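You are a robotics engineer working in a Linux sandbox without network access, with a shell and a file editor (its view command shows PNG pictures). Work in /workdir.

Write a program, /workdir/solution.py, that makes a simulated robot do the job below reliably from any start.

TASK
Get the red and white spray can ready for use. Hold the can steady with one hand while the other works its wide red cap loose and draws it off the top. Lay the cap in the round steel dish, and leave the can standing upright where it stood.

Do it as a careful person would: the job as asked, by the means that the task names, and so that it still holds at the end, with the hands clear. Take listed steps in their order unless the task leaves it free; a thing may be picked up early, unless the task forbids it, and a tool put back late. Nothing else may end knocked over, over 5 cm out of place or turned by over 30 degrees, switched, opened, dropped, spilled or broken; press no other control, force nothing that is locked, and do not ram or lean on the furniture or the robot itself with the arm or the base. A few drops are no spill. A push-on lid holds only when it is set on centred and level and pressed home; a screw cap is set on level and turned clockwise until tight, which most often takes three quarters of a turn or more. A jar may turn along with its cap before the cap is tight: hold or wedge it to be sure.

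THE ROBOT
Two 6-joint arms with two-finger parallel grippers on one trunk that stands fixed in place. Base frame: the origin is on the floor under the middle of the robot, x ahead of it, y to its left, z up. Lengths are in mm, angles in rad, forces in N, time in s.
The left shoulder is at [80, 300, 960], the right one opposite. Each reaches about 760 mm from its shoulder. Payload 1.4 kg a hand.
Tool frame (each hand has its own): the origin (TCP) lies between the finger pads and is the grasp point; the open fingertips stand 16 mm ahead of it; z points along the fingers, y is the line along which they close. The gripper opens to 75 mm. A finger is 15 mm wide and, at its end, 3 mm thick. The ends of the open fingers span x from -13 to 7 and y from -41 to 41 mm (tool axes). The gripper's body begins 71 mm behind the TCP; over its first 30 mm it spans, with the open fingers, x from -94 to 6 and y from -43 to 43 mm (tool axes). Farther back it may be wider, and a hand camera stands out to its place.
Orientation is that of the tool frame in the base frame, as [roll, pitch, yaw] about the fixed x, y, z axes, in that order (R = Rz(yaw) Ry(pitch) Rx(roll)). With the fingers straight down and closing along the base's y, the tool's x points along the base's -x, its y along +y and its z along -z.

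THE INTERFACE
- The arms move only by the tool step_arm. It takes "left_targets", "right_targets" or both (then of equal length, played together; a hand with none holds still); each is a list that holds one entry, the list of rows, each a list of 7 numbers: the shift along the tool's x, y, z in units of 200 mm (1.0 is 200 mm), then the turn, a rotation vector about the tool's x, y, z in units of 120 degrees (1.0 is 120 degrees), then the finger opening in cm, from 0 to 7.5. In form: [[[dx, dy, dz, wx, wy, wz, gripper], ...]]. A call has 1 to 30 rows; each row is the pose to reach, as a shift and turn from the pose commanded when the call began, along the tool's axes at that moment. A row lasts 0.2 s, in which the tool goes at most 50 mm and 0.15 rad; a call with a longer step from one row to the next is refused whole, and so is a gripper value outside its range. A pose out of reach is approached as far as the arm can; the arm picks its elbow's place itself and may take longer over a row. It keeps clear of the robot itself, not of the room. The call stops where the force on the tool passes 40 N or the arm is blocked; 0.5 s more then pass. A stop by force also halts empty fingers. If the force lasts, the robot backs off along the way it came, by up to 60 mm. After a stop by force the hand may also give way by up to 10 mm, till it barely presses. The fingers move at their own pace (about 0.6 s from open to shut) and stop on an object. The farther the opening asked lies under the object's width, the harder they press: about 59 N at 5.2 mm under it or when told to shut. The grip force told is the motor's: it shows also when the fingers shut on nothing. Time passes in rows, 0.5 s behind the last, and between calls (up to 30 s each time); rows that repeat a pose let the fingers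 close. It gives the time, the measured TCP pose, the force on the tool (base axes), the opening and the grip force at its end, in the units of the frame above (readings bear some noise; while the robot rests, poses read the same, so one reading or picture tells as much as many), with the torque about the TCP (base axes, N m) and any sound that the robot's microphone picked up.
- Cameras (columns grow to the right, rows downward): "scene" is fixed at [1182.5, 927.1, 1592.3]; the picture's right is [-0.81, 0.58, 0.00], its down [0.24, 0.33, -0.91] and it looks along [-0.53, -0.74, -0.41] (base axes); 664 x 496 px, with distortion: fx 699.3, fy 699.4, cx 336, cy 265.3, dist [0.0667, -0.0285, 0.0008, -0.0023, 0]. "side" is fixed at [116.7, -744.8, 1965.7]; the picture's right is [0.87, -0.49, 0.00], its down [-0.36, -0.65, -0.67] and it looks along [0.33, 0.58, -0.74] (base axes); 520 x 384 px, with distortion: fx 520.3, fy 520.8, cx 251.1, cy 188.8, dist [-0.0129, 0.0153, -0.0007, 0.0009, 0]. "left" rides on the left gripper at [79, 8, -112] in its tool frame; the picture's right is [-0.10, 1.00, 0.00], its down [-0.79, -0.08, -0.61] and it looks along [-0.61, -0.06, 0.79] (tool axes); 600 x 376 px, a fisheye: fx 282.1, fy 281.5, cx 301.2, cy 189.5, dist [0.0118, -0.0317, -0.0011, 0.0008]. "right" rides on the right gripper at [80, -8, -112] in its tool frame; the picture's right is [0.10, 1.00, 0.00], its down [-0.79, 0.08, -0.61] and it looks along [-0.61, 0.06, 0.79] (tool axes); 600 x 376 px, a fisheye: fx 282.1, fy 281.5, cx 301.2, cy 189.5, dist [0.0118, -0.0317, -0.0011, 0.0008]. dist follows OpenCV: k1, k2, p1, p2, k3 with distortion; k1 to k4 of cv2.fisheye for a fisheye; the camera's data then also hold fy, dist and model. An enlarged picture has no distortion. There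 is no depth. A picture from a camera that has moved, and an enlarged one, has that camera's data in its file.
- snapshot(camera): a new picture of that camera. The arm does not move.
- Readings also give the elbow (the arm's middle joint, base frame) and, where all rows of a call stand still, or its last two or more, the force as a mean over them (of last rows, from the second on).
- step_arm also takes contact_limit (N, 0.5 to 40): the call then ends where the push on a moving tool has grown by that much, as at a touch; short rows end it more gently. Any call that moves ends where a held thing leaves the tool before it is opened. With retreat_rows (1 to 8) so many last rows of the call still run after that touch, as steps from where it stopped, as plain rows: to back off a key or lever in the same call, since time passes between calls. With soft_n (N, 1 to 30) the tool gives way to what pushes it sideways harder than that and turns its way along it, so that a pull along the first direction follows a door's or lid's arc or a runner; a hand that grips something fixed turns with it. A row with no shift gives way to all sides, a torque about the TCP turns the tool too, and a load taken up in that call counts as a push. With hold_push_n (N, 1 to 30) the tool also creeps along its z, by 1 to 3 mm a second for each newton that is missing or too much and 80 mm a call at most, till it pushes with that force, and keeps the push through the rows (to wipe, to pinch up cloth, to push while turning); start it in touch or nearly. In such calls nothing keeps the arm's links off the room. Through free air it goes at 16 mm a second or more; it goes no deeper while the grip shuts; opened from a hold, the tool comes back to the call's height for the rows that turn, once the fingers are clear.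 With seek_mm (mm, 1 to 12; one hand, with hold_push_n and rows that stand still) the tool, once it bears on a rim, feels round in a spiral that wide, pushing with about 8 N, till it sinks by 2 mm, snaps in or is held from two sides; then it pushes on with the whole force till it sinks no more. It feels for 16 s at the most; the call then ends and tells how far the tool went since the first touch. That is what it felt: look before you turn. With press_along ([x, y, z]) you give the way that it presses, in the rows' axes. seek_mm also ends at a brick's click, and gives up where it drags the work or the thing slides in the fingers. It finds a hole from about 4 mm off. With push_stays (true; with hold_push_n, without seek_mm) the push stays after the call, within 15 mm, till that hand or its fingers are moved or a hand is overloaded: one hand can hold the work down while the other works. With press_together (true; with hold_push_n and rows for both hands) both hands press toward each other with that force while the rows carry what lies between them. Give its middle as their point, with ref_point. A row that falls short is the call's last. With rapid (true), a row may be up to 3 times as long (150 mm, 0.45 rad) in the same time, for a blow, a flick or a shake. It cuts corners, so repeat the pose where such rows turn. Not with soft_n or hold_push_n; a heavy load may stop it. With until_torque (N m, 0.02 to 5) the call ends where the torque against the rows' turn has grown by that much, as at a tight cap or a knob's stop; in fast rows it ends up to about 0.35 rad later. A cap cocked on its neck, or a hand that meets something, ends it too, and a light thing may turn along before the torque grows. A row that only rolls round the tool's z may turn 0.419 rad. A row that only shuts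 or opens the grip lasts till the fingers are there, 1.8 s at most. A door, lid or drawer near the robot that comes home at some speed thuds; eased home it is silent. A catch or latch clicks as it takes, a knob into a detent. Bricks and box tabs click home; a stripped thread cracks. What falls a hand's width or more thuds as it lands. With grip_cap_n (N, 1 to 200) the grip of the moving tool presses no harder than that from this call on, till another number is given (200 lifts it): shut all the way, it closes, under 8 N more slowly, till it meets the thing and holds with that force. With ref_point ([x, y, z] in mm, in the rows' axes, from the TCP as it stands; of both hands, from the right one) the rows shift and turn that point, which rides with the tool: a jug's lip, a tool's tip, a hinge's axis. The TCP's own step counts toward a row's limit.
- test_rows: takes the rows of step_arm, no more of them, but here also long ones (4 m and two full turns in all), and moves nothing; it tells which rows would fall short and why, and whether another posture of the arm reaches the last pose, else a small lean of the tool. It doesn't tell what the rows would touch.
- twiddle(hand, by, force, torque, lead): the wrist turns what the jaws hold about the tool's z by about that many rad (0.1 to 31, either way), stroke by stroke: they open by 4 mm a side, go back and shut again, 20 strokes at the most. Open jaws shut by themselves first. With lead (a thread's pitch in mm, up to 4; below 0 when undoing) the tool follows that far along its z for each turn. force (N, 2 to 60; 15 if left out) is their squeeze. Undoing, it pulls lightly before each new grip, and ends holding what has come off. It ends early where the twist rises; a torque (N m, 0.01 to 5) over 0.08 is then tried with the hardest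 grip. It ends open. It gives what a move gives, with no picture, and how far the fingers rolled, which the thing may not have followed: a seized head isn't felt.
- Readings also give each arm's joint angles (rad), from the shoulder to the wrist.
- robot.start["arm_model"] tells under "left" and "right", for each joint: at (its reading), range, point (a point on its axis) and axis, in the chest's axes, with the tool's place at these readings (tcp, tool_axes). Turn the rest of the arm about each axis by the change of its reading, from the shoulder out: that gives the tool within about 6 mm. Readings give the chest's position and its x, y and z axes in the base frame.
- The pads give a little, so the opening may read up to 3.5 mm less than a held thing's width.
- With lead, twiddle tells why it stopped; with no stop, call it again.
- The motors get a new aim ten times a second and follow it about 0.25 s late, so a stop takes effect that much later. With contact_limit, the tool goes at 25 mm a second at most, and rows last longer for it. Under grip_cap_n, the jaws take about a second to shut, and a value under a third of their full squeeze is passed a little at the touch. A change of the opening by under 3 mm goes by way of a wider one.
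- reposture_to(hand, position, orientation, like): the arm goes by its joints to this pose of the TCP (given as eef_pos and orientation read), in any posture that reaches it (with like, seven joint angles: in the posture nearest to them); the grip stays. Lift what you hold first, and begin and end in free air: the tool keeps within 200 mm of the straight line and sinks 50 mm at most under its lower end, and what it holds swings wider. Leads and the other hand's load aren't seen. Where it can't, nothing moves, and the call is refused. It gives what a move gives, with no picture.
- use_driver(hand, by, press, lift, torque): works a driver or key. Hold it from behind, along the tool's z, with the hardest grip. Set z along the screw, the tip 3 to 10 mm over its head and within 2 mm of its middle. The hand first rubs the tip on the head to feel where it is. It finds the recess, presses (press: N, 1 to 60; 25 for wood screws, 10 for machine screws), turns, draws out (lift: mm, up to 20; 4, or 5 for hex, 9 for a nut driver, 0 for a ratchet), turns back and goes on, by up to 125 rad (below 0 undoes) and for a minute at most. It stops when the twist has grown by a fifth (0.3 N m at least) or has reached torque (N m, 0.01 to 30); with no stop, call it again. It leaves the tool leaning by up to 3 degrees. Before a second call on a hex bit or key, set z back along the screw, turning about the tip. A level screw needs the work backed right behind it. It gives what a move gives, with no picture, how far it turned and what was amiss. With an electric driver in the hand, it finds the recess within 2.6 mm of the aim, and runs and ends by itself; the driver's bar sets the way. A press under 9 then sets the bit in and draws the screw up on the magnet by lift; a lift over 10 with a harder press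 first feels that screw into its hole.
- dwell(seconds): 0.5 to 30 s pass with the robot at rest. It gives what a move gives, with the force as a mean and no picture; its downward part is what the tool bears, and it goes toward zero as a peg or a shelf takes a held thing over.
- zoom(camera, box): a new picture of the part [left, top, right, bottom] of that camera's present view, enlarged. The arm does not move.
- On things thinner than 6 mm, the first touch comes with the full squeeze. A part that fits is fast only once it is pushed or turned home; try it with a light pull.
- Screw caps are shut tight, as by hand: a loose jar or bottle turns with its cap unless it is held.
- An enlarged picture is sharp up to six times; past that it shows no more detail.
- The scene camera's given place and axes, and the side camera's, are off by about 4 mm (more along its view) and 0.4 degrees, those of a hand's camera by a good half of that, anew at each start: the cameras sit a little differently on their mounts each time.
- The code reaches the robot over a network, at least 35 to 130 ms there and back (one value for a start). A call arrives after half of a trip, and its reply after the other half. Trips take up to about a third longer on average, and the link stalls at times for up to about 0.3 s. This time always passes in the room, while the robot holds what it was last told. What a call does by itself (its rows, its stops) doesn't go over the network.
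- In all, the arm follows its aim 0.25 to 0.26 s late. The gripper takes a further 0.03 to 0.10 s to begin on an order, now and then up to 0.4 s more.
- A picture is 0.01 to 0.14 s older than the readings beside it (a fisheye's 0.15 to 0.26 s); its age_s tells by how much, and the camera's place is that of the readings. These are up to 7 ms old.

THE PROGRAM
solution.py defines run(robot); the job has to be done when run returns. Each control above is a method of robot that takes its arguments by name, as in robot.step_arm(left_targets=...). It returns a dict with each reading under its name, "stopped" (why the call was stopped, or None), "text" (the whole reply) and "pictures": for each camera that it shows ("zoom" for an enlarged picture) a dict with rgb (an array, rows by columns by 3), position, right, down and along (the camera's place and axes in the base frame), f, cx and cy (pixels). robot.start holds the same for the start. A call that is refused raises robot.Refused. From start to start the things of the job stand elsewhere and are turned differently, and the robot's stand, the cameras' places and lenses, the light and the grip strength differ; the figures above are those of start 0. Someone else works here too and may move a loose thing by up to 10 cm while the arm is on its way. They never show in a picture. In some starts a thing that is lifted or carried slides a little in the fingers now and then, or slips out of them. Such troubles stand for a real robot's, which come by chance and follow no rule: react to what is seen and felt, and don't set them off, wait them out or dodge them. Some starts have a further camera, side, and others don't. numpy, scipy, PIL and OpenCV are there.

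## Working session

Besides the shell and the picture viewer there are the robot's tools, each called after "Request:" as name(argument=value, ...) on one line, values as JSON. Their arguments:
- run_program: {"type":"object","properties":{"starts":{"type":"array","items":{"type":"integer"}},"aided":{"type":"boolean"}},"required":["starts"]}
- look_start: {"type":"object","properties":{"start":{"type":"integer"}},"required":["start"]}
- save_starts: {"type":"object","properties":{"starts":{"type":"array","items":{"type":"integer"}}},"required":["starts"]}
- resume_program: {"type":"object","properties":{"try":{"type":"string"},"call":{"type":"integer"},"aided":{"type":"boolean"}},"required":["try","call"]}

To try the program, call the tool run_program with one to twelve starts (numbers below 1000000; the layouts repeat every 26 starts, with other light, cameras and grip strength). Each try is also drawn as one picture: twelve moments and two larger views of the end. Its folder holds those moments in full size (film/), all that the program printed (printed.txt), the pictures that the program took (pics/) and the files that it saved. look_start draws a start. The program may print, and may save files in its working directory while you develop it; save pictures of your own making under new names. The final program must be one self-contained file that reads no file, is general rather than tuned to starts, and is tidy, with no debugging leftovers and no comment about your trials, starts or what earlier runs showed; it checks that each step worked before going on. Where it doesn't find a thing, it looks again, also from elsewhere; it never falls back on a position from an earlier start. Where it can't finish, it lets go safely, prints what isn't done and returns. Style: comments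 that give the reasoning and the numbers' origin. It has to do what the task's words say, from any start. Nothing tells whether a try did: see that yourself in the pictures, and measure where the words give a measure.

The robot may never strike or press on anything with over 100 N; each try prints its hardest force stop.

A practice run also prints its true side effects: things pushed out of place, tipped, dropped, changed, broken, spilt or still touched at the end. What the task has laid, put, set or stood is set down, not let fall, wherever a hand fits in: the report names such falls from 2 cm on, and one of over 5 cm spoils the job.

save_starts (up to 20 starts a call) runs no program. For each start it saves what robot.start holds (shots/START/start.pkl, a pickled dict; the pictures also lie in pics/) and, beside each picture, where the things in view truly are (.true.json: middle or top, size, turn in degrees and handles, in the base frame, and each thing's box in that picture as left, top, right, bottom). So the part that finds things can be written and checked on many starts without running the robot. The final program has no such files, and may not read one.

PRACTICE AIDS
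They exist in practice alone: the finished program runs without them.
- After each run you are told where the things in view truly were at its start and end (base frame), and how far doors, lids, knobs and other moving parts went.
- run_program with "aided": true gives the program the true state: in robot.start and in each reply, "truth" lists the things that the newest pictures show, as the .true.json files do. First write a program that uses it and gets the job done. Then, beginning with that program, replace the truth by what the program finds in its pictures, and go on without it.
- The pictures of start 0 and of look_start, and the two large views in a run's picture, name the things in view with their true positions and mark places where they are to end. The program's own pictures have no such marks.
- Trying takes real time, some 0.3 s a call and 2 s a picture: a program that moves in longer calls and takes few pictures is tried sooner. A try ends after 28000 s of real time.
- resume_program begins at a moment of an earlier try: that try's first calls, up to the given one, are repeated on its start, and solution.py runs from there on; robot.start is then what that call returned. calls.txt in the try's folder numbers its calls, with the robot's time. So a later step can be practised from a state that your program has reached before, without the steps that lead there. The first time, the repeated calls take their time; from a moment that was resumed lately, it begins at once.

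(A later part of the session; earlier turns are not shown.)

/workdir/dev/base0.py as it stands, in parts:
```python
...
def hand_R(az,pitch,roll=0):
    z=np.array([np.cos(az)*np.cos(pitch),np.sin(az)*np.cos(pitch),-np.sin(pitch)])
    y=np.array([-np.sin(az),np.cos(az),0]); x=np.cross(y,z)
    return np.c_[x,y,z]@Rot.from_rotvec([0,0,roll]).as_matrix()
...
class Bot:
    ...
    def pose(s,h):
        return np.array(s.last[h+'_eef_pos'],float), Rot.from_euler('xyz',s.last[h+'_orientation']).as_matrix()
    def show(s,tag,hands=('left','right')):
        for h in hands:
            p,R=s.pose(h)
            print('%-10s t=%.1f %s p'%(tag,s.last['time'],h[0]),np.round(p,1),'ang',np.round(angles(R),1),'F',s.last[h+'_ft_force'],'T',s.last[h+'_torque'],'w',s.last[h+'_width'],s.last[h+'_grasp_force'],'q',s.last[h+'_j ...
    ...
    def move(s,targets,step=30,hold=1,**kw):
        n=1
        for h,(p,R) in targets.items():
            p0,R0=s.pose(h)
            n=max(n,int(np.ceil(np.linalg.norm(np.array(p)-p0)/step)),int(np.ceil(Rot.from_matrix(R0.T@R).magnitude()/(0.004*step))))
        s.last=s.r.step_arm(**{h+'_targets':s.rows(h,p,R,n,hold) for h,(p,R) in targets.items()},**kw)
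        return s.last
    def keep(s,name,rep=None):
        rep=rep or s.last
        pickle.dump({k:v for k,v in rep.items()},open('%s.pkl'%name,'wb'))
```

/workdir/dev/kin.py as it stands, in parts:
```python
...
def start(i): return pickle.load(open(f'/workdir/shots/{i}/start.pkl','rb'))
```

View /workdir/pics/g.png

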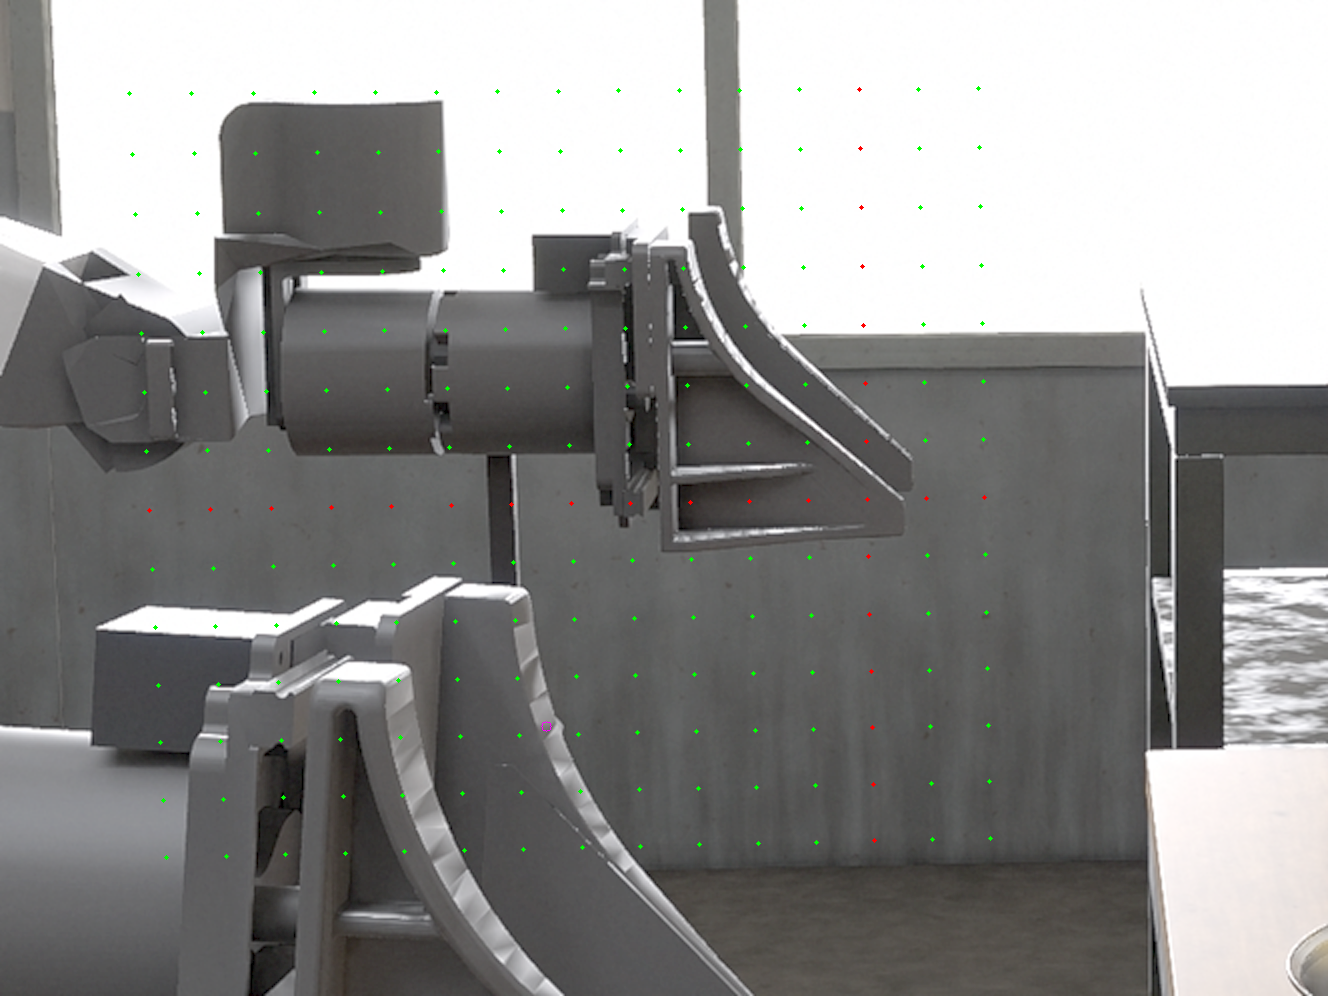

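```bash
cd /workdir/runs/003_start36; python3 -c "
import cv2,numpy as np
a=cv2.imread('pics/008_zoom.png'); b=cv2.imread('pics/007_side.png')
m=np.hstack([a[:384],b]); m=cv2.resize(m,None,fx=1.5,fy=1.5,interpolation=cv2.INTER_CUBIC)
cv2.imwrite('/workdir/pics/g.png',(255*(m/255.)**0.6).astype(np.uint8))"
```

```text
(no output)
```

View /workdir/pics/g.png

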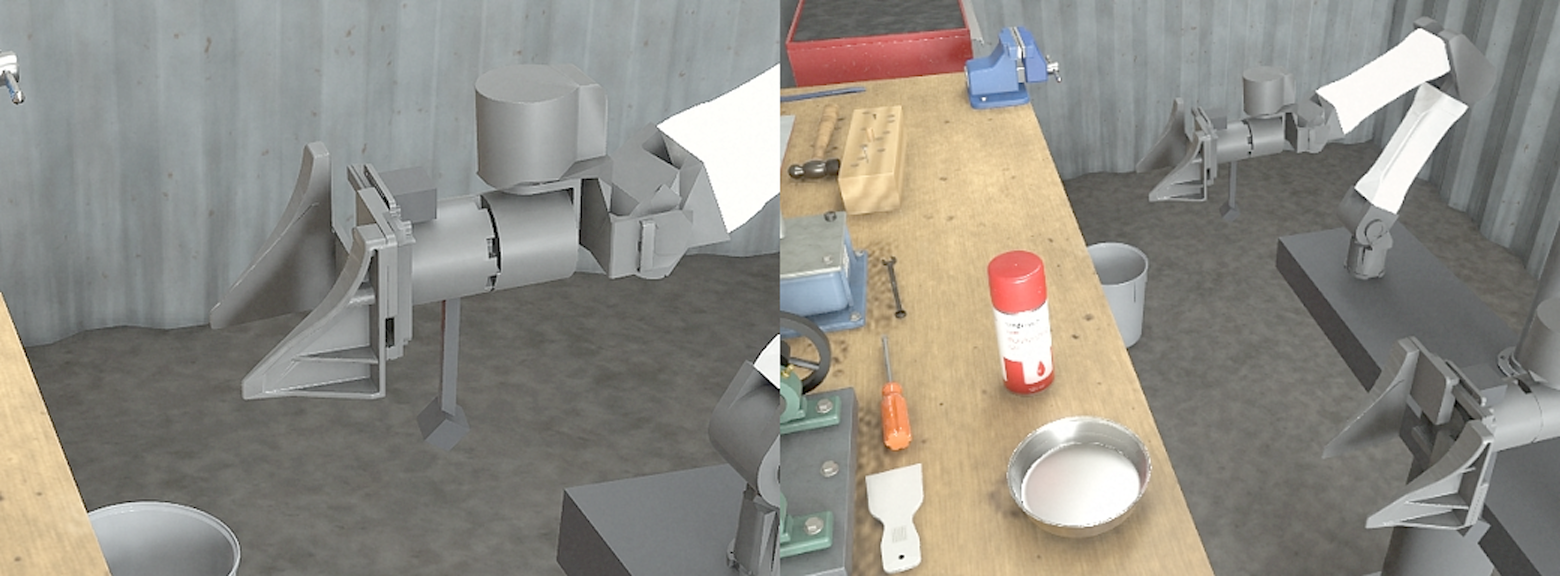

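```bash
cd /workdir/dev; cat base0.py > ../solution.py; cat >> ../solution.py <<'E'
def run(robot):
    b=Bot(robot)
    T={x['name']:x for x in robot.start['truth']}
    can=np.array(T['lid']['centre']); dish=np.array(T['steel parts dish']['centre'])
    x=b.pose('left')[0][0]
    b.move({'left':([x-20,300,1060],hand_R(0,60*D)),'right':([x-20,-300,1060],hand_R(0,60*D))})
    b.move({'left':([x+20,300,1130],hand_R(0,20*D)),'right':([x+20,-330,1100],hand_R(0,20*D))})
    def shot(h,name):
        r=robot.snapshot(camera=h); r['can']=can; r['dish']=dish; r['hand']=h; r.update({k:v for k,v in b.last.items() if k.startswith(h)}); b.keep(name,r); b.show(name,[h])
    def around(az,off,z,p):
        return (np.array([can[0]-off*np.cos(az*D),can[1]-off*np.sin(az*D),z]),hand_R(az*D,p*D))
    az=55 if can[0]<660 else 35
    b.move({'right':around(az,150,1080,20)},hold=2); shot('right','r0')
    b.move({'right':around(az,70,1030,15)},hold=2); b.move({'right':around(az,70,1030,15)},hold=2); shot('right','r1')
    b.move({'right':around(az,150,1080,20)},hold=2)
    b.move({'left':([dish[0]-110,dish[1]+40,1100],hand_R(-20*D,45*D))},hold=2); shot('left','d0')
    b.move({'left':around(-55,150,1130,15)},hold=2); shot('left','l0')
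    b.move({'left':around(-55,70,1100,12)},hold=2); shot('left','l1')
E
```

```text
(no output)
```

Request:
run_program(starts=[0,2,5,7,13,14,16,18,19,21,36,27], aided=true)

```text
start 0: the program ran to its end; ended at 19 s after 14 calls; force stops 0; side effects: none; picture: runs/004_start0/film.png
truly, at the start (base frame, mm): penetrating oil can middle [635.0, -134.0, 1021.0], turned 167.0 degrees; parts dish top [675.0, 209.0, 954.0], turned 128.0 degrees; steel parts dish middle [675.0, 209.0, 961.0], turned 128.0 degrees; lid middle [635.0, -134.0, 1093.0], turned 167.0 degrees
truly, at the end (base frame, mm): penetrating oil can middle [635.0, -134.0, 1021.0], turned 167.0 degrees; parts dish top [675.0, 209.0, 954.0], turned 128.0 degrees; lid middle [635.0, -134.0, 1093.0], turned 167.0 degrees; orange flat screwdriver middle [880.0, -202.0, 953.0], turned -86.0 degrees; steel parts dish middle [675.0, 209.0, 961.0], turned 128.0 degrees; broad plastic scraper middle [876.0, -2.0, 942.0], turned -87.0 degrees; black combination spanner middle [876.0, -434.0, 942.0], turned -84.0 degrees; hex cover bolt middle [946.0, -382.0, 1037.0], turned to 0.0 degrees (shut 0.0, open 180.0); shaft handwheel middle [1000.0, -153.0, 1019.0], turned to -0.0 degrees (shut 0.0, open 360.0)
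truly, parts that move: hex cover bolt turns from 0 (shut) to 180 (open) degrees: 0 at the start, 0 to 0 on the way, 0 at the end; shaft handwheel turns from 0 (shut) to 360 (open) degrees: -0 at the start, -0 to -0 on the way, -0 at the end
r0         t=6.6 r p [ 548.8 -261.2 1084.9] ang [53.7 19.4 -0.5] F [-4.8, 1.7, -2.9] T [-0.04, -0.04, -0.06] w 75.0 0.0 q [-0.185, 0.316, 0.0, 1.426, 0.511, 0.555, -0.613] None
r1         t=9.7 r p [ 595.4 -189.3 1030.2] ang [55.4 14.7 -0.2] F [0.1, -0.4, 0.9] T [-0.05, 0.03, 0.03] w 75.0 0.1 q [-0.028, 0.456, 0.0, 1.555, 0.009, 0.625, -0.375] None
d0         t=14.0 l p [ 562.8  251.9 1105.4] ang [-18.8  44.2   0.6] F [-6.4, 0.5, -4.7] T [-0.03, -0.05, 0.05] w 75.0 0.1 q [0.049, 0.475, 0.0, 0.881, 1.007, 1.374, -0.208] None
l0         t=16.9 l p [ 544.3  -10.9 1129. ] ang [-55.5  15.4  -0.4] F [-1.5, 1.1, 0.3] T [0.02, 0.03, 0.02] w 75.0 0.1 q [0.44, 0.396, 0.0, 1.276, 0.208, 1.063, -0.148] None
l1         t=18.6 l p [ 592.7  -77.2 1101.3] ang [-55.4  12.    0.3] F [-7.1, 3.3, -3.2] T [0.06, 0.02, -0.05] w 75.0 0.1 q [0.513, 0.695, 0.0, 0.984, 0.124, 1.127, -0.106] None

start 2: the program ran to its end; ended at 18 s after 14 calls; force stops 0; side effects: none; picture: runs/004_start2/film.png
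truly, at the start (base frame, mm): penetrating oil can middle [520.0, -81.0, 1021.0], turned -111.0 degrees; parts dish top [618.0, 107.0, 954.0], turned 173.0 degrees; lid middle [520.0, -81.0, 1093.0], turned -111.0 degrees; steel parts dish middle [618.0, 107.0, 961.0], turned 173.0 degrees
truly, at the end (base frame, mm): penetrating oil can middle [520.0, -81.0, 1021.0], turned -111.0 degrees; parts dish top [618.0, 107.0, 954.0], turned 173.0 degrees; lid middle [520.0, -81.0, 1093.0], turned -111.0 degrees; steel parts dish middle [618.0, 107.0, 961.0], turned 173.0 degrees; broad plastic scraper middle [776.0, -2.0, 942.0], turned -87.0 degrees; orange flat screwdriver middle [780.0, -202.0, 953.0], turned -86.0 degrees; black combination spanner middle [776.0, -434.0, 942.0], turned -84.0 degrees; hex cover bolt middle [846.0, -382.0, 1037.0], turned to 0.0 degrees (shut 0.0, open 180.0)
truly, parts that move: hex cover bolt turns from 0 (shut) to 180 (open) degrees: 0 at the start, 0 to 0 on the way, 0 at the end; shaft handwheel turns from 0 (shut) to 360 (open) degrees: -0 at the start, -0 to -0 on the way, -0 at the end
r0         t=6.7 r p [ 433.4 -207.9 1077.9] ang [54.1 20.  -0.7] F [-3.5, 1.0, -2.6] T [-0.03, -0.04, 0.0] w 75.0 0.1 q [-0.077, -0.161, 0.0, 1.981, 0.356, 0.642, -0.52] None
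r1         t=9.7 r p [ 479.7 -137.  1030.7] ang [55.3 15.   0.2] F [-0.5, 0.2, 1.4] T [-0.02, 0.01, 0.01] w 75.0 0.1 q [0.119, 0.035, 0.0, 2.098, -0.178, 0.763, -0.281] None
d0         t=14.3 l p [ 508.2  147.8 1105.1] ang [-19.4  44.1  -0. ] F [-4.3, 2.9, -4.3] T [-0.01, -0.06, 0.04] w 75.0 0.0 q [0.325, 0.291, 0.0, 1.15, 0.899, 1.56, -0.01] None
l0         t=16.7 l p [ 437.6   43.1 1126. ] ang [-55.3  16.   -1.2] F [3.0, -0.5, 2.3] T [0.03, 0.06, 0.05] w 75.0 0.2 q [0.431, -0.07, 0.0, 1.822, 0.14, 1.061, -0.141] None
l1         t=18.4 l p [ 473.9  -23.8 1100.3] ang [-55.7  11.8   0.9] F [-4.3, 2.4, -1.4] T [0.07, -0.01, -0.05] w 75.0 0.1 q [0.543, 0.147, 0.0, 1.772, -0.122, 1.15, -0.11] None

start 5: the program ran to its end; ended at 19 s after 14 calls; force stops 0; side effects: none; picture: runs/004_start5/film.png
truly, at the start (base frame, mm): penetrating oil can middle [565.0, -143.0, 1021.0], turned 155.0 degrees; parts dish top [627.0, 146.0, 954.0], turned 103.0 degrees; steel parts dish middle [627.0, 146.0, 961.0], turned 103.0 degrees; lid middle [565.0, -143.0, 1093.0], turned 155.0 degrees
truly, at the end (base frame, mm): penetrating oil can middle [565.0, -143.0, 1021.0], turned 155.0 degrees; parts dish top [627.0, 146.0, 954.0], turned 103.0 degrees; lid middle [565.0, -143.0, 1093.0], turned 155.0 degrees; steel parts dish middle [627.0, 146.0, 961.0], turned 103.0 degrees; orange flat screwdriver middle [780.0, -202.0, 953.0], turned -86.0 degrees; broad plastic scraper middle [776.0, -2.0, 942.0], turned -87.0 degrees; black combination spanner middle [776.0, -434.0, 942.0], turned -84.0 degrees; hex cover bolt middle [846.0, -382.0, 1037.0], turned to 0.0 degrees (shut 0.0, open 180.0); shaft handwheel middle [900.0, -153.0, 1019.0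], turned to -0.0 degrees (shut 0.0, open 360.0); socket cap screw middle [848.0, -496.0, 1037.0], turned to 0.0 degrees (shut 0.0, open 360.0)
truly, parts that move: hex cover bolt turns from 0 (shut) to 180 (open) degrees: 0 at the start, 0 to 0 on the way, 0 at the end; socket cap screw turns from 0 (shut) to 360 (open) degrees: 0 at the start, 0 to 0 on the way, 0 at the end; shaft handwheel turns from 0 (shut) to 360 (open) degrees: -0 at the start, -0 to -0 on the way, -0 at the end; gearbox cover slides from -1 (shut) to 1 (open) mm: 0 at the start, 0 to 0 on the way, 0 at the end; slotted cover screw turns from 0 (shut) to 360 (open) degrees: 0 at the start, 0 to 0 on the way, 0 at the end
r0         t=6.8 r p [ 478.9 -267.9 1078.8] ang [54.1 19.9 -0.4] F [-3.9, 1.7, -1.2] T [-0.04, -0.03, -0.08] w 75.1 0.0 q [-0.241, 0.077, 0.0, 1.716, 0.543, 0.513, -0.703] None
r1         t=9.9 r p [ 524.9 -199.8 1031.3] ang [55.3 14.9 -0.1] F [-0.4, -0.7, 1.4] T [0.02, 0.0, 0.04] w 75.1 0.1 q [-0.059, 0.197, 0.0, 1.888, -0.044, 0.599, -0.401] None
d0         t=14.4 l p [ 516.1  189.8 1103.3] ang [-19.1  44.1   0.2] F [-3.7, 1.1, -2.6] T [-0.02, -0.06, 0.04] w 75.1 0.1 q [0.215, 0.276, 0.0, 1.178, 0.892, 1.485, -0.086] None
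l0         t=17.1 l p [ 476.5  -21.6 1136.9] ang [-55.2  14.9  -0.4] F [-0.9, 0.4, 1.9] T [0.04, 0.06, 0.03] w 75.1 0.0 q [0.539, 0.168, 0.0, 1.552, 0.136, 1.162, -0.108] None
l1         t=18.8 l p [ 524.   -84.1 1092.1] ang [-55.8  12.7   0. ] F [-4.3, 4.1, -2.1] T [0.06, 0.05, -0.06] w 75.1 0.1 q [0.599, 0.447, 0.0, 1.4, -0.037, 1.204, -0.087] None

start 7: the program ran to its end; ended at 18 s after 14 calls; force stops 0; side effects: none; picture: runs/004_start7/film.png
truly, at the start (base frame, mm): penetrating oil can middle [522.0, -40.0, 1021.0], turned 115.0 degrees; parts dish top [567.0, 197.0, 954.0], turned -5.0 degrees; steel parts dish middle [567.0, 197.0, 961.0], turned -5.0 degrees; lid middle [522.0, -40.0, 1093.0], turned 115.0 degrees
truly, at the end (base frame, mm): penetrating oil can middle [522.0, -40.0, 1021.0], turned 115.0 degrees; parts dish top [567.0, 197.0, 954.0], turned -5.0 degrees; lid middle [522.0, -40.0, 1093.0], turned 115.0 degrees; steel parts dish middle [567.0, 197.0, 961.0], turned -5.0 degrees; broad plastic scraper middle [776.0, -2.0, 942.0], turned -87.0 degrees; orange flat screwdriver middle [780.0, -202.0, 953.0], turned -86.0 degrees
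truly, parts that move: shaft handwheel turns from 0 (shut) to 360 (open) degrees: -0 at the start, -0 to -0 on the way, -0 at the end
r0         t=6.8 r p [ 435.4 -163.9 1076.6] ang [54.7 20.   0.4] F [-2.4, 0.6, -2.5] T [-0.02, 0.01, -0.05] w 75.0 0.1 q [0.068, -0.157, 0.0, 2.004, 0.248, 0.754, -0.391] None
r1         t=9.9 r p [ 482.5  -96.9 1032. ] ang [55.  14.8 -0.4] F [0.2, -0.9, 1.7] T [0.0, 0.04, 0.03] w 75.0 0.1 q [0.236, 0.066, 0.0, 2.075, -0.23, 0.876, -0.229] None
d0         t=14.0 l p [ 458.8  238.7 1101.7] ang [-19.2  44.2   0.2] F [-3.5, 0.4, -4.4] T [0.02, -0.07, 0.06] w 75.0 0.1 q [0.103, 0.016, 0.0, 1.484, 0.855, 1.405, -0.168] None
l0         t=16.5 l p [ 434.9   84.  1132. ] ang [-54.9  15.4  -0.1] F [1.0, -0.4, 1.9] T [0.02, 0.04, 0.05] w 75.0 0.0 q [0.314, -0.14, 0.0, 1.866, 0.176, 0.955, -0.195] None
l1         t=18.2 l p [ 478.8   16.8 1095.9] ang [-55.6  12.3  -0.1] F [-3.0, 1.9, -2.2] T [0.05, -0.01, -0.07] w 75.0 0.1 q [0.442, 0.096, 0.0, 1.834, -0.11, 1.056, -0.122] None

start 13: the program ran to its end; ended at 19 s after 14 calls; force stops 0; side effects: none; picture: runs/004_start13/film.png
truly, at the start (base frame, mm): penetrating oil can middle [588.0, -67.0, 1021.0], turned 42.0 degrees; parts dish top [613.0, 168.0, 954.0], turned 5.0 degrees; steel parts dish middle [613.0, 168.0, 961.0], turned 5.0 degrees; lid middle [588.0, -67.0, 1093.0], turned 42.0 degrees
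truly, at the end (base frame, mm): penetrating oil can middle [588.0, -67.0, 1021.0], turned 42.0 degrees; parts dish top [613.0, 168.0, 954.0], turned 5.0 degrees; lid middle [588.0, -67.0, 1093.0], turned 42.0 degrees; steel parts dish middle [613.0, 168.0, 961.0], turned 5.0 degrees; broad plastic scraper middle [826.0, -2.0, 942.0], turned -87.0 degrees; orange flat screwdriver middle [830.0, -202.0, 953.0], turned -86.0 degrees; black combination spanner middle [826.0, -434.0, 942.0], turned -84.0 degrees; shaft handwheel middle [950.0, -153.0, 1019.0], turned to -0.0 degrees (shut 0.0, open 360.0); hex cover bolt middle [896.0, -382.0, 1037.0], turned to 0.0 degrees (shut 0.0, open 180.0)
truly, parts that move: hex cover bolt turns from 0 (shut) to 180 (open) degrees: 0 at the start, 0 to 0 on the way, 0 at the end; shaft handwheel turns from 0 (shut) to 360 (open) degrees: -0 at the start, -0 to -0 on the way, -0 at the end
r0         t=6.9 r p [ 500.4 -191.7 1081.3] ang [54.  19.6 -0.6] F [-4.2, 0.3, -1.6] T [-0.02, -0.05, -0.07] w 74.9 0.1 q [-0.017, 0.082, 0.0, 1.749, 0.297, 0.688, -0.459] None
r1         t=10.2 r p [ 550.5 -124.1 1033.2] ang [54.7 14.4 -0.5] F [0.7, -1.3, 0.9] T [-0.01, 0.01, 0.04] w 74.9 0.2 q [0.133, 0.288, 0.0, 1.803, -0.159, 0.782, -0.271] None
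d0         t=14.2 l p [ 503.1  210.2 1102.7] ang [-19.2  44.1   0.4] F [-3.6, 0.3, -4.5] T [-0.04, -0.04, 0.05] w 74.9 0.1 q [0.169, 0.204, 0.0, 1.271, 0.874, 1.452, -0.124] None
l0         t=16.7 l p [ 500.4   55.8 1135.9] ang [-54.9  14.9   0.2] F [-0.1, 0.4, 1.7] T [0.01, 0.07, 0.01] w 74.9 0.1 q [0.332, 0.127, 0.0, 1.595, 0.166, 0.967, -0.188] None
l1         t=18.5 l p [ 544.2   -9.9 1094. ] ang [-56.   12.5  -0.3] F [-4.0, 1.4, -0.9] T [0.04, 0.0, -0.07] w 74.9 0.1 q [0.431, 0.37, 0.0, 1.501, -0.047, 1.038, -0.126] None

start 14: the program ran to its end; ended at 20 s after 14 calls; force stops 0; side effects: none; picture: runs/004_start14/film.png
truly, at the start (base frame, mm): penetrating oil can middle [597.0, -222.0, 1021.0], turned -125.0 degrees; parts dish top [595.0, -56.0, 954.0], turned 64.0 degrees; lid middle [597.0, -222.0, 1093.0], turned -125.0 degrees; steel parts dish middle [595.0, -56.0, 961.0], turned 64.0 degrees
truly, at the end (base frame, mm): penetrating oil can middle [597.0, -222.0, 1021.0], turned -125.0 degrees; parts dish top [595.0, -56.0, 954.0], turned 64.0 degrees; lid middle [597.0, -222.0, 1093.0], turned -125.0 degrees; steel parts dish middle [595.0, -56.0, 961.0], turned 64.0 degrees; orange flat screwdriver middle [780.0, -252.0, 953.0], turned -86.0 degrees; broad plastic scraper middle [776.0, -52.0, 942.0], turned -87.0 degrees; black combination spanner middle [776.0, -484.0, 942.0], turned -84.0 degrees; shaft handwheel middle [900.0, -203.0, 1019.0], turned to -0.0 degrees (shut 0.0, open 360.0); hex cover bolt middle [846.0, -432.0, 1037.0], turned to 0.0 degrees (shut 0.0, open 180.0); gearbox cover middle [890.0, -490.0, 1028.0], slid to 0.0 (shut -1.0, open 1.0); slotted cover screw middle [930.0, -434.0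, 1035.0], turned to 0.0 degrees (shut 0.0, open 360.0); filler pipe middle [915.0, -520.0, 1067.0], turned to 0.0 degrees (shut 0.0, open 180.0)
truly, parts that move: hex cover bolt turns from 0 (shut) to 180 (open) degrees: 0 at the start, 0 to 0 on the way, 0 at the end; socket cap screw turns from 0 (shut) to 360 (open) degrees: 0 at the start, 0 to 0 on the way, 0 at the end; gearbox cover slides from -1 (shut) to 1 (open) mm: 0 at the start, 0 to 0 on the way, 0 at the end; shaft handwheel turns from 0 (shut) to 360 (open) degrees: -0 at the start, -0 to -0 on the way, -0 at the end; slotted cover screw turns from 0 (shut) to 360 (open) degrees: 0 at the start, 0 to 0 on the way, 0 at the end; filler pipe turns from 0 (shut) to 180 (open) degrees: 0 at the start, 0 to 0 on the way, 0 at the end
r0         t=6.8 r p [ 507.8 -346.7 1080. ] ang [54.6 20.2  0. ] F [-4.2, 4.3, -2.6] T [-0.05, 0.0, -0.04] w 75.0 0.0 q [-0.415, 0.372, 0.0, 1.29, 0.984, 0.405, -1.037] None
r1         t=10.0 r p [ 557.  -277.2 1026.7] ang [55.4 14.9  0.4] F [0.2, -1.1, 1.2] T [0.01, 0.04, 0.02] w 75.0 0.0 q [-0.239, 0.379, 0.0, 1.628, 0.204, 0.445, -0.585] None
d0         t=15.3 l p [ 486.4  -13.6 1105.6] ang [-19.6  43.8   0.2] F [-5.4, 5.1, -4.9] T [0.05, -0.09, 0.01] w 75.0 0.1 q [0.693, 0.648, 0.0, 0.6, 1.119, 1.82, 0.244] None
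l0         t=17.9 l p [ 509.8 -101.6 1130.9] ang [-55.   15.   -0.8] F [1.9, -1.6, 2.8] T [0.02, 0.08, 0.07] w 75.0 0.1 q [0.653, 0.468, 0.0, 1.183, 0.194, 1.274, -0.066] None
l1         t=19.6 l p [ 557.3 -162.5 1103.6] ang [-55.4  11.4   0.5] F [-6.2, 5.9, -2.8] T [-0.05, -0.08, -0.02] w 75.0 0.1 q [0.688, 0.805, 0.0, 0.801, 0.173, 1.297, -0.065] None

start 16: the program ran to its end; ended at 18 s after 14 calls; force stops 0; side effects: none; picture: runs/004_start16/film.png
truly, at the start (base frame, mm): penetrating oil can middle [624.0, -28.0, 1021.0], turned 90.0 degrees; parts dish top [631.0, 122.0, 954.0], turned -106.0 degrees; steel parts dish middle [631.0, 122.0, 961.0], turned -106.0 degrees; lid middle [624.0, -28.0, 1093.0], turned 90.0 degrees
truly, at the end (base frame, mm): penetrating oil can middle [624.0, -28.0, 1021.0], turned 90.0 degrees; parts dish top [631.0, 122.0, 954.0], turned -106.0 degrees; lid middle [624.0, -28.0, 1093.0], turned 90.0 degrees; steel parts dish middle [631.0, 122.0, 961.0], turned -106.0 degrees; broad plastic scraper middle [826.0, -2.0, 942.0], turned -87.0 degrees; orange flat screwdriver middle [830.0, -202.0, 953.0], turned -86.0 degrees; shaft handwheel middle [950.0, -153.0, 1019.0], turned to -0.0 degrees (shut 0.0, open 360.0); black combination spanner middle [826.0, -434.0, 942.0], turned -84.0 degrees
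truly, parts that move: shaft handwheel turns from 0 (shut) to 360 (open) degrees: -0 at the start, -0 to -0 on the way, -0 at the end
r0         t=6.8 r p [ 534.8 -152.6 1084.3] ang [54.1 19.2 -0.8] F [-3.5, -0.6, -1.9] T [-0.04, -0.05, -0.02] w 75.1 0.0 q [0.082, 0.208, 0.0, 1.614, 0.239, 0.771, -0.379] None
r1         t=9.8 r p [ 584.1  -84.4 1033.3] ang [55.2 14.8 -0.3] F [-5.1, -1.4, -0.2] T [-0.02, 0.03, 0.07] w 75.1 0.1 q [0.209, 0.44, 0.0, 1.592, -0.113, 0.845, -0.241] None
d0         t=13.7 l p [ 521.6  164.9 1103.1] ang [-19.2  44.   -0. ] F [-5.2, 2.4, -3.8] T [0.01, -0.05, 0.09] w 75.1 0.1 q [0.272, 0.323, 0.0, 1.115, 0.901, 1.525, -0.044] None
l0         t=16.2 l p [ 537.    91.6 1132.5] ang [-55.3  15.4  -0.2] F [3.8, -1.0, 3.3] T [-0.02, 0.05, 0.05] w 75.1 0.1 q [0.215, 0.237, 0.0, 1.461, 0.232, 0.853, -0.239] None
l1         t=17.8 l p [ 581.5   30.7 1095.7] ang [-55.6  12.3  -0. ] F [-4.9, 1.7, -0.7] T [0.06, 0.01, -0.02] w 75.1 0.2 q [0.318, 0.449, 0.0, 1.379, 0.012, 0.935, -0.161] None

start 18: the program ran to its end; ended at 18 s after 14 calls; force stops 0; side effects: none; picture: runs/004_start18/film.png
truly, at the start (base frame, mm): penetrating oil can middle [601.0, -96.0, 1021.0], turned -9.0 degrees; parts dish top [631.0, 147.0, 954.0], turned 135.0 degrees; steel parts dish middle [631.0, 147.0, 961.0], turned 135.0 degrees; lid middle [601.0, -96.0, 1093.0], turned -9.0 degrees; orange flat screwdriver middle [830.0, -252.0, 953.0], turned -86.0 degrees
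truly, at the end (base frame, mm): penetrating oil can middle [601.0, -96.0, 1021.0], turned -9.0 degrees; parts dish top [631.0, 147.0, 954.0], turned 135.0 degrees; lid middle [601.0, -96.0, 1093.0], turned -9.0 degrees; steel parts dish middle [631.0, 147.0, 961.0], turned 135.0 degrees; broad plastic scraper middle [826.0, -52.0, 942.0], turned -87.0 degrees; orange flat screwdriver middle [830.0, -252.0, 953.0], turned -86.0 degrees; black combination spanner middle [826.0, -484.0, 942.0], turned -84.0 degrees; shaft handwheel middle [950.0, -203.0, 1019.0], turned to -0.0 degrees (shut 0.0, open 360.0); hex cover bolt middle [896.0, -432.0, 1037.0], turned to 0.0 degrees (shut 0.0, open 180.0)
truly, parts that move: hex cover bolt turns from 0 (shut) to 180 (open) degrees: 0 at the start, 0 to 0 on the way, 0 at the end; shaft handwheel turns from 0 (shut) to 360 (open) degrees: -0 at the start, -0 to -0 on the way, -0 at the end
r0         t=6.6 r p [ 515.1 -220.6 1084. ] ang [54.3 19.2 -0.6] F [-4.6, -0.2, -2.0] T [-0.02, -0.06, -0.06] w 75.0 0.1 q [-0.098, 0.154, 0.0, 1.651, 0.375, 0.614, -0.527] None
r1         t=9.6 r p [ 560.1 -152.1 1029.2] ang [55.2 15.2  0.1] F [0.5, -0.3, 1.0] T [0.01, 0.05, 0.05] w 75.0 0.0 q [0.061, 0.326, 0.0, 1.747, -0.091, 0.71, -0.318] None
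d0         t=13.5 l p [ 521.8  190.2 1106.5] ang [-18.7  44.5   0.4] F [-4.7, 2.1, -4.1] T [-0.01, -0.05, 0.03] w 75.0 0.0 q [0.213, 0.312, 0.0, 1.114, 0.927, 1.491, -0.087] None
l0         t=16.0 l p [ 513.1   26.6 1130. ] ang [-55.1  14.4  -0.1] F [0.0, -0.5, 1.8] T [0.01, 0.06, 0.04] w 75.0 0.1 q [0.387, 0.208, 0.0, 1.534, 0.127, 1.018, -0.159] None
l1         t=17.6 l p [ 555.   -38.8 1092.5] ang [-55.9  13.   -0.1] F [-5.6, 3.3, -1.5] T [0.07, 0.01, -0.02] w 75.0 0.1 q [0.48, 0.463, 0.0, 1.367, -0.003, 1.089, -0.119] None

start 19: the program ran to its end; ended at 18 s after 14 calls; force stops 0; side effects: none; picture: runs/004_start19/film.png
truly, at the start (base frame, mm): penetrating oil can middle [621.0, -98.0, 1021.0], turned 70.0 degrees; parts dish top [688.0, 132.0, 954.0], turned -34.0 degrees; steel parts dish middle [688.0, 132.0, 961.0], turned -34.0 degrees; lid middle [621.0, -98.0, 1093.0], turned 70.0 degrees
truly, at the end (base frame, mm): penetrating oil can middle [621.0, -98.0, 1021.0], turned 70.0 degrees; parts dish top [688.0, 132.0, 954.0], turned -34.0 degrees; lid middle [621.0, -98.0, 1093.0], turned 70.0 degrees; steel parts dish middle [688.0, 132.0, 961.0], turned -34.0 degrees; broad plastic scraper middle [876.0, -2.0, 942.0], turned -87.0 degrees; orange flat screwdriver middle [880.0, -202.0, 953.0], turned -86.0 degrees; black combination spanner middle [876.0, -434.0, 942.0], turned -84.0 degrees; hex cover bolt middle [946.0, -382.0, 1037.0], turned to 0.0 degrees (shut 0.0, open 180.0); shaft handwheel middle [1000.0, -153.0, 1019.0], turned to -0.0 degrees (shut 0.0, open 360.0)
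truly, parts that move: hex cover bolt turns from 0 (shut) to 180 (open) degrees: 0 at the start, 0 to 0 on the way, 0 at the end; shaft handwheel turns from 0 (shut) to 360 (open) degrees: -0 at the start, -0 to -0 on the way, -0 at the end
r0         t=6.7 r p [ 535.  -224.3 1083.7] ang [53.7 19.4 -0.8] F [-3.4, 1.0, -0.8] T [-0.01, -0.02, -0.06] w 75.1 0.2 q [-0.099, 0.225, 0.0, 1.566, 0.384, 0.623, -0.524] None
r1         t=9.6 r p [ 581.1 -154.3 1029.9] ang [54.9 14.9  0. ] F [-1.2, -1.4, 2.2] T [-0.02, -0.02, 0.04] w 75.1 0.1 q [0.054, 0.398, 0.0, 1.649, -0.07, 0.707, -0.316] None
d0         t=13.9 l p [ 579.7  174.3 1107. ] ang [-18.8  44.2   0.7] F [-8.4, 2.3, -5.6] T [-0.01, -0.05, 0.03] w 75.1 0.1 q [0.222, 0.661, 0.0, 0.571, 1.112, 1.494, -0.087] None
l0         t=16.3 l p [ 536.7   24.2 1119.5] ang [-55.4  15.9  -0.9] F [5.7, -1.6, 1.4] T [0.03, 0.06, 0.0] w 75.1 0.2 q [0.372, 0.312, 0.0, 1.417, 0.173, 1.0, -0.169] None
l1         t=17.9 l p [ 576.3  -39.1 1109.8] ang [-55.2  11.6   0.6] F [-5.0, 3.0, -1.3] T [0.03, 0.06, 0.0] w 75.1 0.1 q [0.461, 0.534, 0.0, 1.215, 0.052, 1.079, -0.12] None

start 21: the program ran to its end; ended at 19 s after 14 calls; force stops 0; side effects: none; picture: runs/004_start21/film.png
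truly, at the start (base frame, mm): penetrating oil can middle [603.0, -39.0, 1021.0], turned 137.0 degrees; parts dish top [695.0, 106.0, 954.0], turned 8.0 degrees; steel parts dish middle [695.0, 106.0, 961.0], turned 8.0 degrees; lid middle [603.0, -39.0, 1093.0], turned 137.0 degrees
truly, at the end (base frame, mm): penetrating oil can middle [603.0, -39.0, 1021.0], turned 137.0 degrees; parts dish top [695.0, 106.0, 954.0], turned 8.0 degrees; lid middle [603.0, -39.0, 1093.0], turned 137.0 degrees; steel parts dish middle [695.0, 106.0, 961.0], turned 8.0 degrees; orange flat screwdriver middle [830.0, -202.0, 953.0], turned -86.0 degrees; broad plastic scraper middle [826.0, -2.0, 942.0], turned -87.0 degrees; black combination spanner middle [826.0, -434.0, 942.0], turned -84.0 degrees; shaft handwheel middle [950.0, -153.0, 1019.0], turned to -0.0 degrees (shut 0.0, open 360.0); hex cover bolt middle [896.0, -382.0, 1037.0], turned to 0.0 degrees (shut 0.0, open 180.0)
truly, parts that move: shaft handwheel turns from 0 (shut) to 360 (open) degrees: -0 at the start, -0 to -0 on the way, -0 at the end; hex cover bolt turns from 0 (shut) to 180 (open) degrees: 0 at the start, 0 to 0 on the way, 0 at the end
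r0         t=6.9 r p [ 515.4 -163.5 1082.1] ang [54.1 19.6 -0.6] F [-4.2, 0.4, -1.9] T [0.02, -0.02, -0.09] w 75.0 0.1 q [0.058, 0.136, 0.0, 1.698, 0.251, 0.752, -0.401] None
r1         t=10.0 r p [ 565.   -95.7 1035.8] ang [55.1 14.3 -0.9] F [-1.3, 0.1, 2.2] T [-0.07, 0.02, 0.07] w 75.0 0.0 q [0.192, 0.356, 0.0, 1.707, -0.152, 0.831, -0.25] None
d0         t=14.6 l p [ 586.5  147.7 1081. ] ang [-19.7  47.5   0.1] F [4.2, -0.7, -0.3] T [0.04, 0.14, 0.01] w 75.0 0.0 q [0.271, 0.853, 0.0, 0.297, 1.25, 1.522, -0.054] None
l0         t=17.1 l p [ 513.8   82.2 1130.9] ang [-55.3  14.5  -0.1] F [-2.3, -0.5, -4.8] T [0.03, 0.05, 0.04] w 75.0 0.0 q [0.251, 0.147, 0.0, 1.593, 0.159, 0.885, -0.211] None
l1         t=18.9 l p [ 559.1   18.9 1117.4] ang [-55.1  11.1   1.6] F [-5.1, 1.9, -1.3] T [0.03, 0.05, -0.08] w 75.0 0.0 q [0.361, 0.363, 0.0, 1.438, 0.003, 0.983, -0.159] None

start 36: the program ran to its end; ended at 19 s after 14 calls; force stops 0; side effects: none; picture: runs/004_start36/film.png
truly, at the start (base frame, mm): penetrating oil can middle [663.0, -79.0, 1021.0], turned -169.0 degrees; parts dish top [635.0, 119.0, 954.0], turned 169.0 degrees; steel parts dish middle [635.0, 119.0, 961.0], turned 169.0 degrees; lid middle [663.0, -79.0, 1093.0], turned -169.0 degrees; black combination spanner middle [826.0, -334.0, 942.0], turned -84.0 degrees
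truly, at the end (base frame, mm): penetrating oil can middle [663.0, -79.0, 1021.0], turned -169.0 degrees; parts dish top [635.0, 119.0, 954.0], turned 169.0 degrees; lid middle [663.0, -79.0, 1093.0], turned -169.0 degrees; steel parts dish middle [635.0, 119.0, 961.0], turned 169.0 degrees; orange flat screwdriver middle [830.0, -102.0, 953.0], turned -86.0 degrees; broad plastic scraper middle [826.0, 98.0, 942.0], turned -87.0 degrees; shaft handwheel middle [950.0, -53.0, 1019.0], turned to -0.0 degrees (shut 0.0, open 360.0); black combination spanner middle [826.0, -334.0, 942.0], turned -84.0 degrees; hex cover bolt middle [896.0, -282.0, 1037.0], turned to 0.0 degrees (shut 0.0, open 180.0); socket cap screw middle [898.0, -396.0, 1037.0], turned to 0.0 degrees (shut 0.0, open 360.0); gearbox cover middle [940.0, -340.0, 1028.0], slid to 0.0 (shut -1.0, open 1.0); slotted cover screw middle [980.0, -284.0, 1035.0], turned to 0.0 degrees (shut 0.0, open 360.0)
truly, parts that move: hex cover bolt turns from 0 (shut) to 180 (open) degrees: 0 at the start, 0 to 0 on the way, 0 at the end; socket cap screw turns from 0 (shut) to 360 (open) degrees: 0 at the start, 0 to 0 on the way, 0 at the end; shaft handwheel turns from 0 (shut) to 360 (open) degrees: -0 at the start, -0 to -0 on the way, -0 at the end; gearbox cover slides from -1 (shut) to 1 (open) mm: 0 at the start, 0 to 0 on the way, 0 at the end; slotted cover screw turns from 0 (shut) to 360 (open) degrees: 0 at the start, 0 to 0 on the way, 0 at the end; filler pipe turns from 0 (shut) to 180 (open) degrees: 0 at the start, 0 to 0 on the way, 0 at the end
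r0         t=6.7 r p [ 538.6 -167.6 1081. ] ang [34.3 19.5 -0.2] F [-5.2, -0.8, -1.8] T [-0.01, 0.02, -0.04] w 75.0 0.0 q [0.145, 0.093, 0.0, 1.789, 0.065, 1.145, -0.164] None
r1         t=9.9 r p [ 606.7 -118.4 1033.3] ang [35.1 14.6 -0.6] F [-1.6, -0.4, 0.0] T [0.03, 0.05, 0.03] w 75.0 0.1 q [0.222, 0.389, 0.0, 1.689, -0.234, 1.194, -0.113] None
d0         t=14.3 l p [ 525.3  164.4 1104. ] ang [-18.8  44.    0.6] F [-5.1, 2.7, -2.6] T [0.0, -0.02, 0.07] w 75.0 0.0 q [0.274, 0.34, 0.0, 1.089, 0.909, 1.532, -0.047] None
l0         t=16.8 l p [ 576.2   42.5 1127.5] ang [-55.2  15.6  -0.6] F [-3.3, 1.2, -2.0] T [-0.01, 0.09, 0.07] w 75.0 0.1 q [0.304, 0.447, 0.0, 1.201, 0.264, 0.941, -0.195] None
l1         t=18.6 l p [ 621.3  -22.4 1101.2] ang [-55.7  11.8   0.4] F [-6.5, 2.6, -3.0] T [0.03, 0.03, -0.05] w 75.0 0.1 q [0.391, 0.709, 0.0, 0.96, 0.147, 1.002, -0.141] None

start 27: the program ran to its end; ended at 18 s after 14 calls; force stops 0; side effects: none; picture: runs/004_start27/film.png
truly, at the start (base frame, mm): penetrating oil can middle [684.0, -67.0, 1021.0], turned 47.0 degrees; parts dish top [645.0, 185.0, 954.0], turned -130.0 degrees; steel parts dish middle [645.0, 185.0, 961.0], turned -130.0 degrees; lid middle [684.0, -67.0, 1093.0], turned 47.0 degrees; orange flat screwdriver middle [830.0, -252.0, 953.0], turned -86.0 degrees
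truly, at the end (base frame, mm): penetrating oil can middle [684.0, -67.0, 1021.0], turned 47.0 degrees; parts dish top [645.0, 185.0, 954.0], turned -130.0 degrees; lid middle [684.0, -67.0, 1093.0], turned 47.0 degrees; steel parts dish middle [645.0, 185.0, 961.0], turned -130.0 degrees; broad plastic scraper middle [826.0, -52.0, 942.0], turned -87.0 degrees; orange flat screwdriver middle [830.0, -252.0, 953.0], turned -86.0 degrees; shaft handwheel middle [950.0, -203.0, 1019.0], turned to -0.0 degrees (shut 0.0, open 360.0); microfibre cloth middle [953.0, 197.0, 943.0], its own corners [[787.0, 366.0, 944.0], [785.0, 43.0, 943.0], [1108.0, 34.0, 944.0], [1110.0, 358.0, 943.0]], 100% lying open; hex cover bolt middle [896.0, -432.0, 1037.0], turned to 0.0 degrees (shut 0.0, open 180.0); black combination spanner middle [826.0, -484.0, 942.0], turned -84.0 degrees
truly, parts that move: shaft handwheel turns from 0 (shut) to 360 (open) degrees: -0 at the start, -0 to -0 on the way, -0 at the end; hex cover bolt turns from 0 (shut) to 180 (open) degrees: 0 at the start, 0 to 0 on the way, 0 at the end
r0         t=6.6 r p [ 559.3 -155.9 1083.1] ang [34.4 19.3 -0. ] F [-4.2, -2.2, -2.4] T [0.03, -0.07, -0.06] w 75.0 0.0 q [0.166, 0.176, 0.0, 1.689, 0.073, 1.162, -0.152] None
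r1         t=9.7 r p [ 626.8 -106.8 1030.4] ang [35.2 15.   0.1] F [-3.5, -0.9, 0.3] T [-0.03, 0.03, 0.01] w 75.0 0.1 q [0.237, 0.476, 0.0, 1.567, -0.19, 1.208, -0.101] None
d0         t=13.5 l p [ 533.7  226.8 1102.3] ang [-19.5  44.6  -0.2] F [-3.4, 0.7, -2.0] T [-0.01, -0.02, 0.02] w 75.0 0.1 q [0.112, 0.339, 0.0, 1.091, 0.934, 1.41, -0.159] None
l0         t=16.0 l p [ 595.1   54.5 1130.2] ang [-55.2  15.3  -0.3] F [-4.3, 2.4, -3.2] T [-0.01, 0.12, 0.04] w 75.0 0.0 q [0.267, 0.517, 0.0, 1.089, 0.309, 0.904, -0.211] None
l1         t=17.7 l p [ 642.2   -9.  1101.3] ang [-55.6  12.1   0.2] F [-8.5, 2.2, -2.6] T [0.05, 0.0, -0.04] w 75.0 0.0 q [0.353, 0.805, 0.0, 0.787, 0.236, 0.97, -0.15] None
```

```bash
cd /workdir; cat > dev/mont.py <<'E'
import cv2,numpy as np
def montage(ims,cols,path,scale=1):
    h=max(i.shape[0] for i in ims); w=max(i.shape[1] for i in ims)
    ims=[cv2.copyMakeBorder(i,0,h-i.shape[0],0,w-i.shape[1],0) for i in ims]
    while len(ims)%cols: ims.append(np.zeros_like(ims[0]))
    m=np.vstack([np.hstack(ims[r:r+cols]) for r in range(0,len(ims),cols)])
    if scale!=1: m=cv2.resize(m,None,fx=scale,fy=scale,interpolation=cv2.INTER_AREA if scale<1 else cv2.INTER_CUBIC)
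    cv2.imwrite(path,m[:,:,::-1])
E
cd dev; python3 -c "
from mont import *; import pickle
ims=[]
for s in (0,2,14,36):
    for n in ('r1','l1','d0'):
        r=pickle.load(open(f'../runs/004_start{s}/{n}.pkl','rb')); ims.append(r['pictures'][r['hand']]['rgb'][::-1,::-1].copy())
montage(ims,3,'../pics/g.png')"
```

```text
(no output)
```

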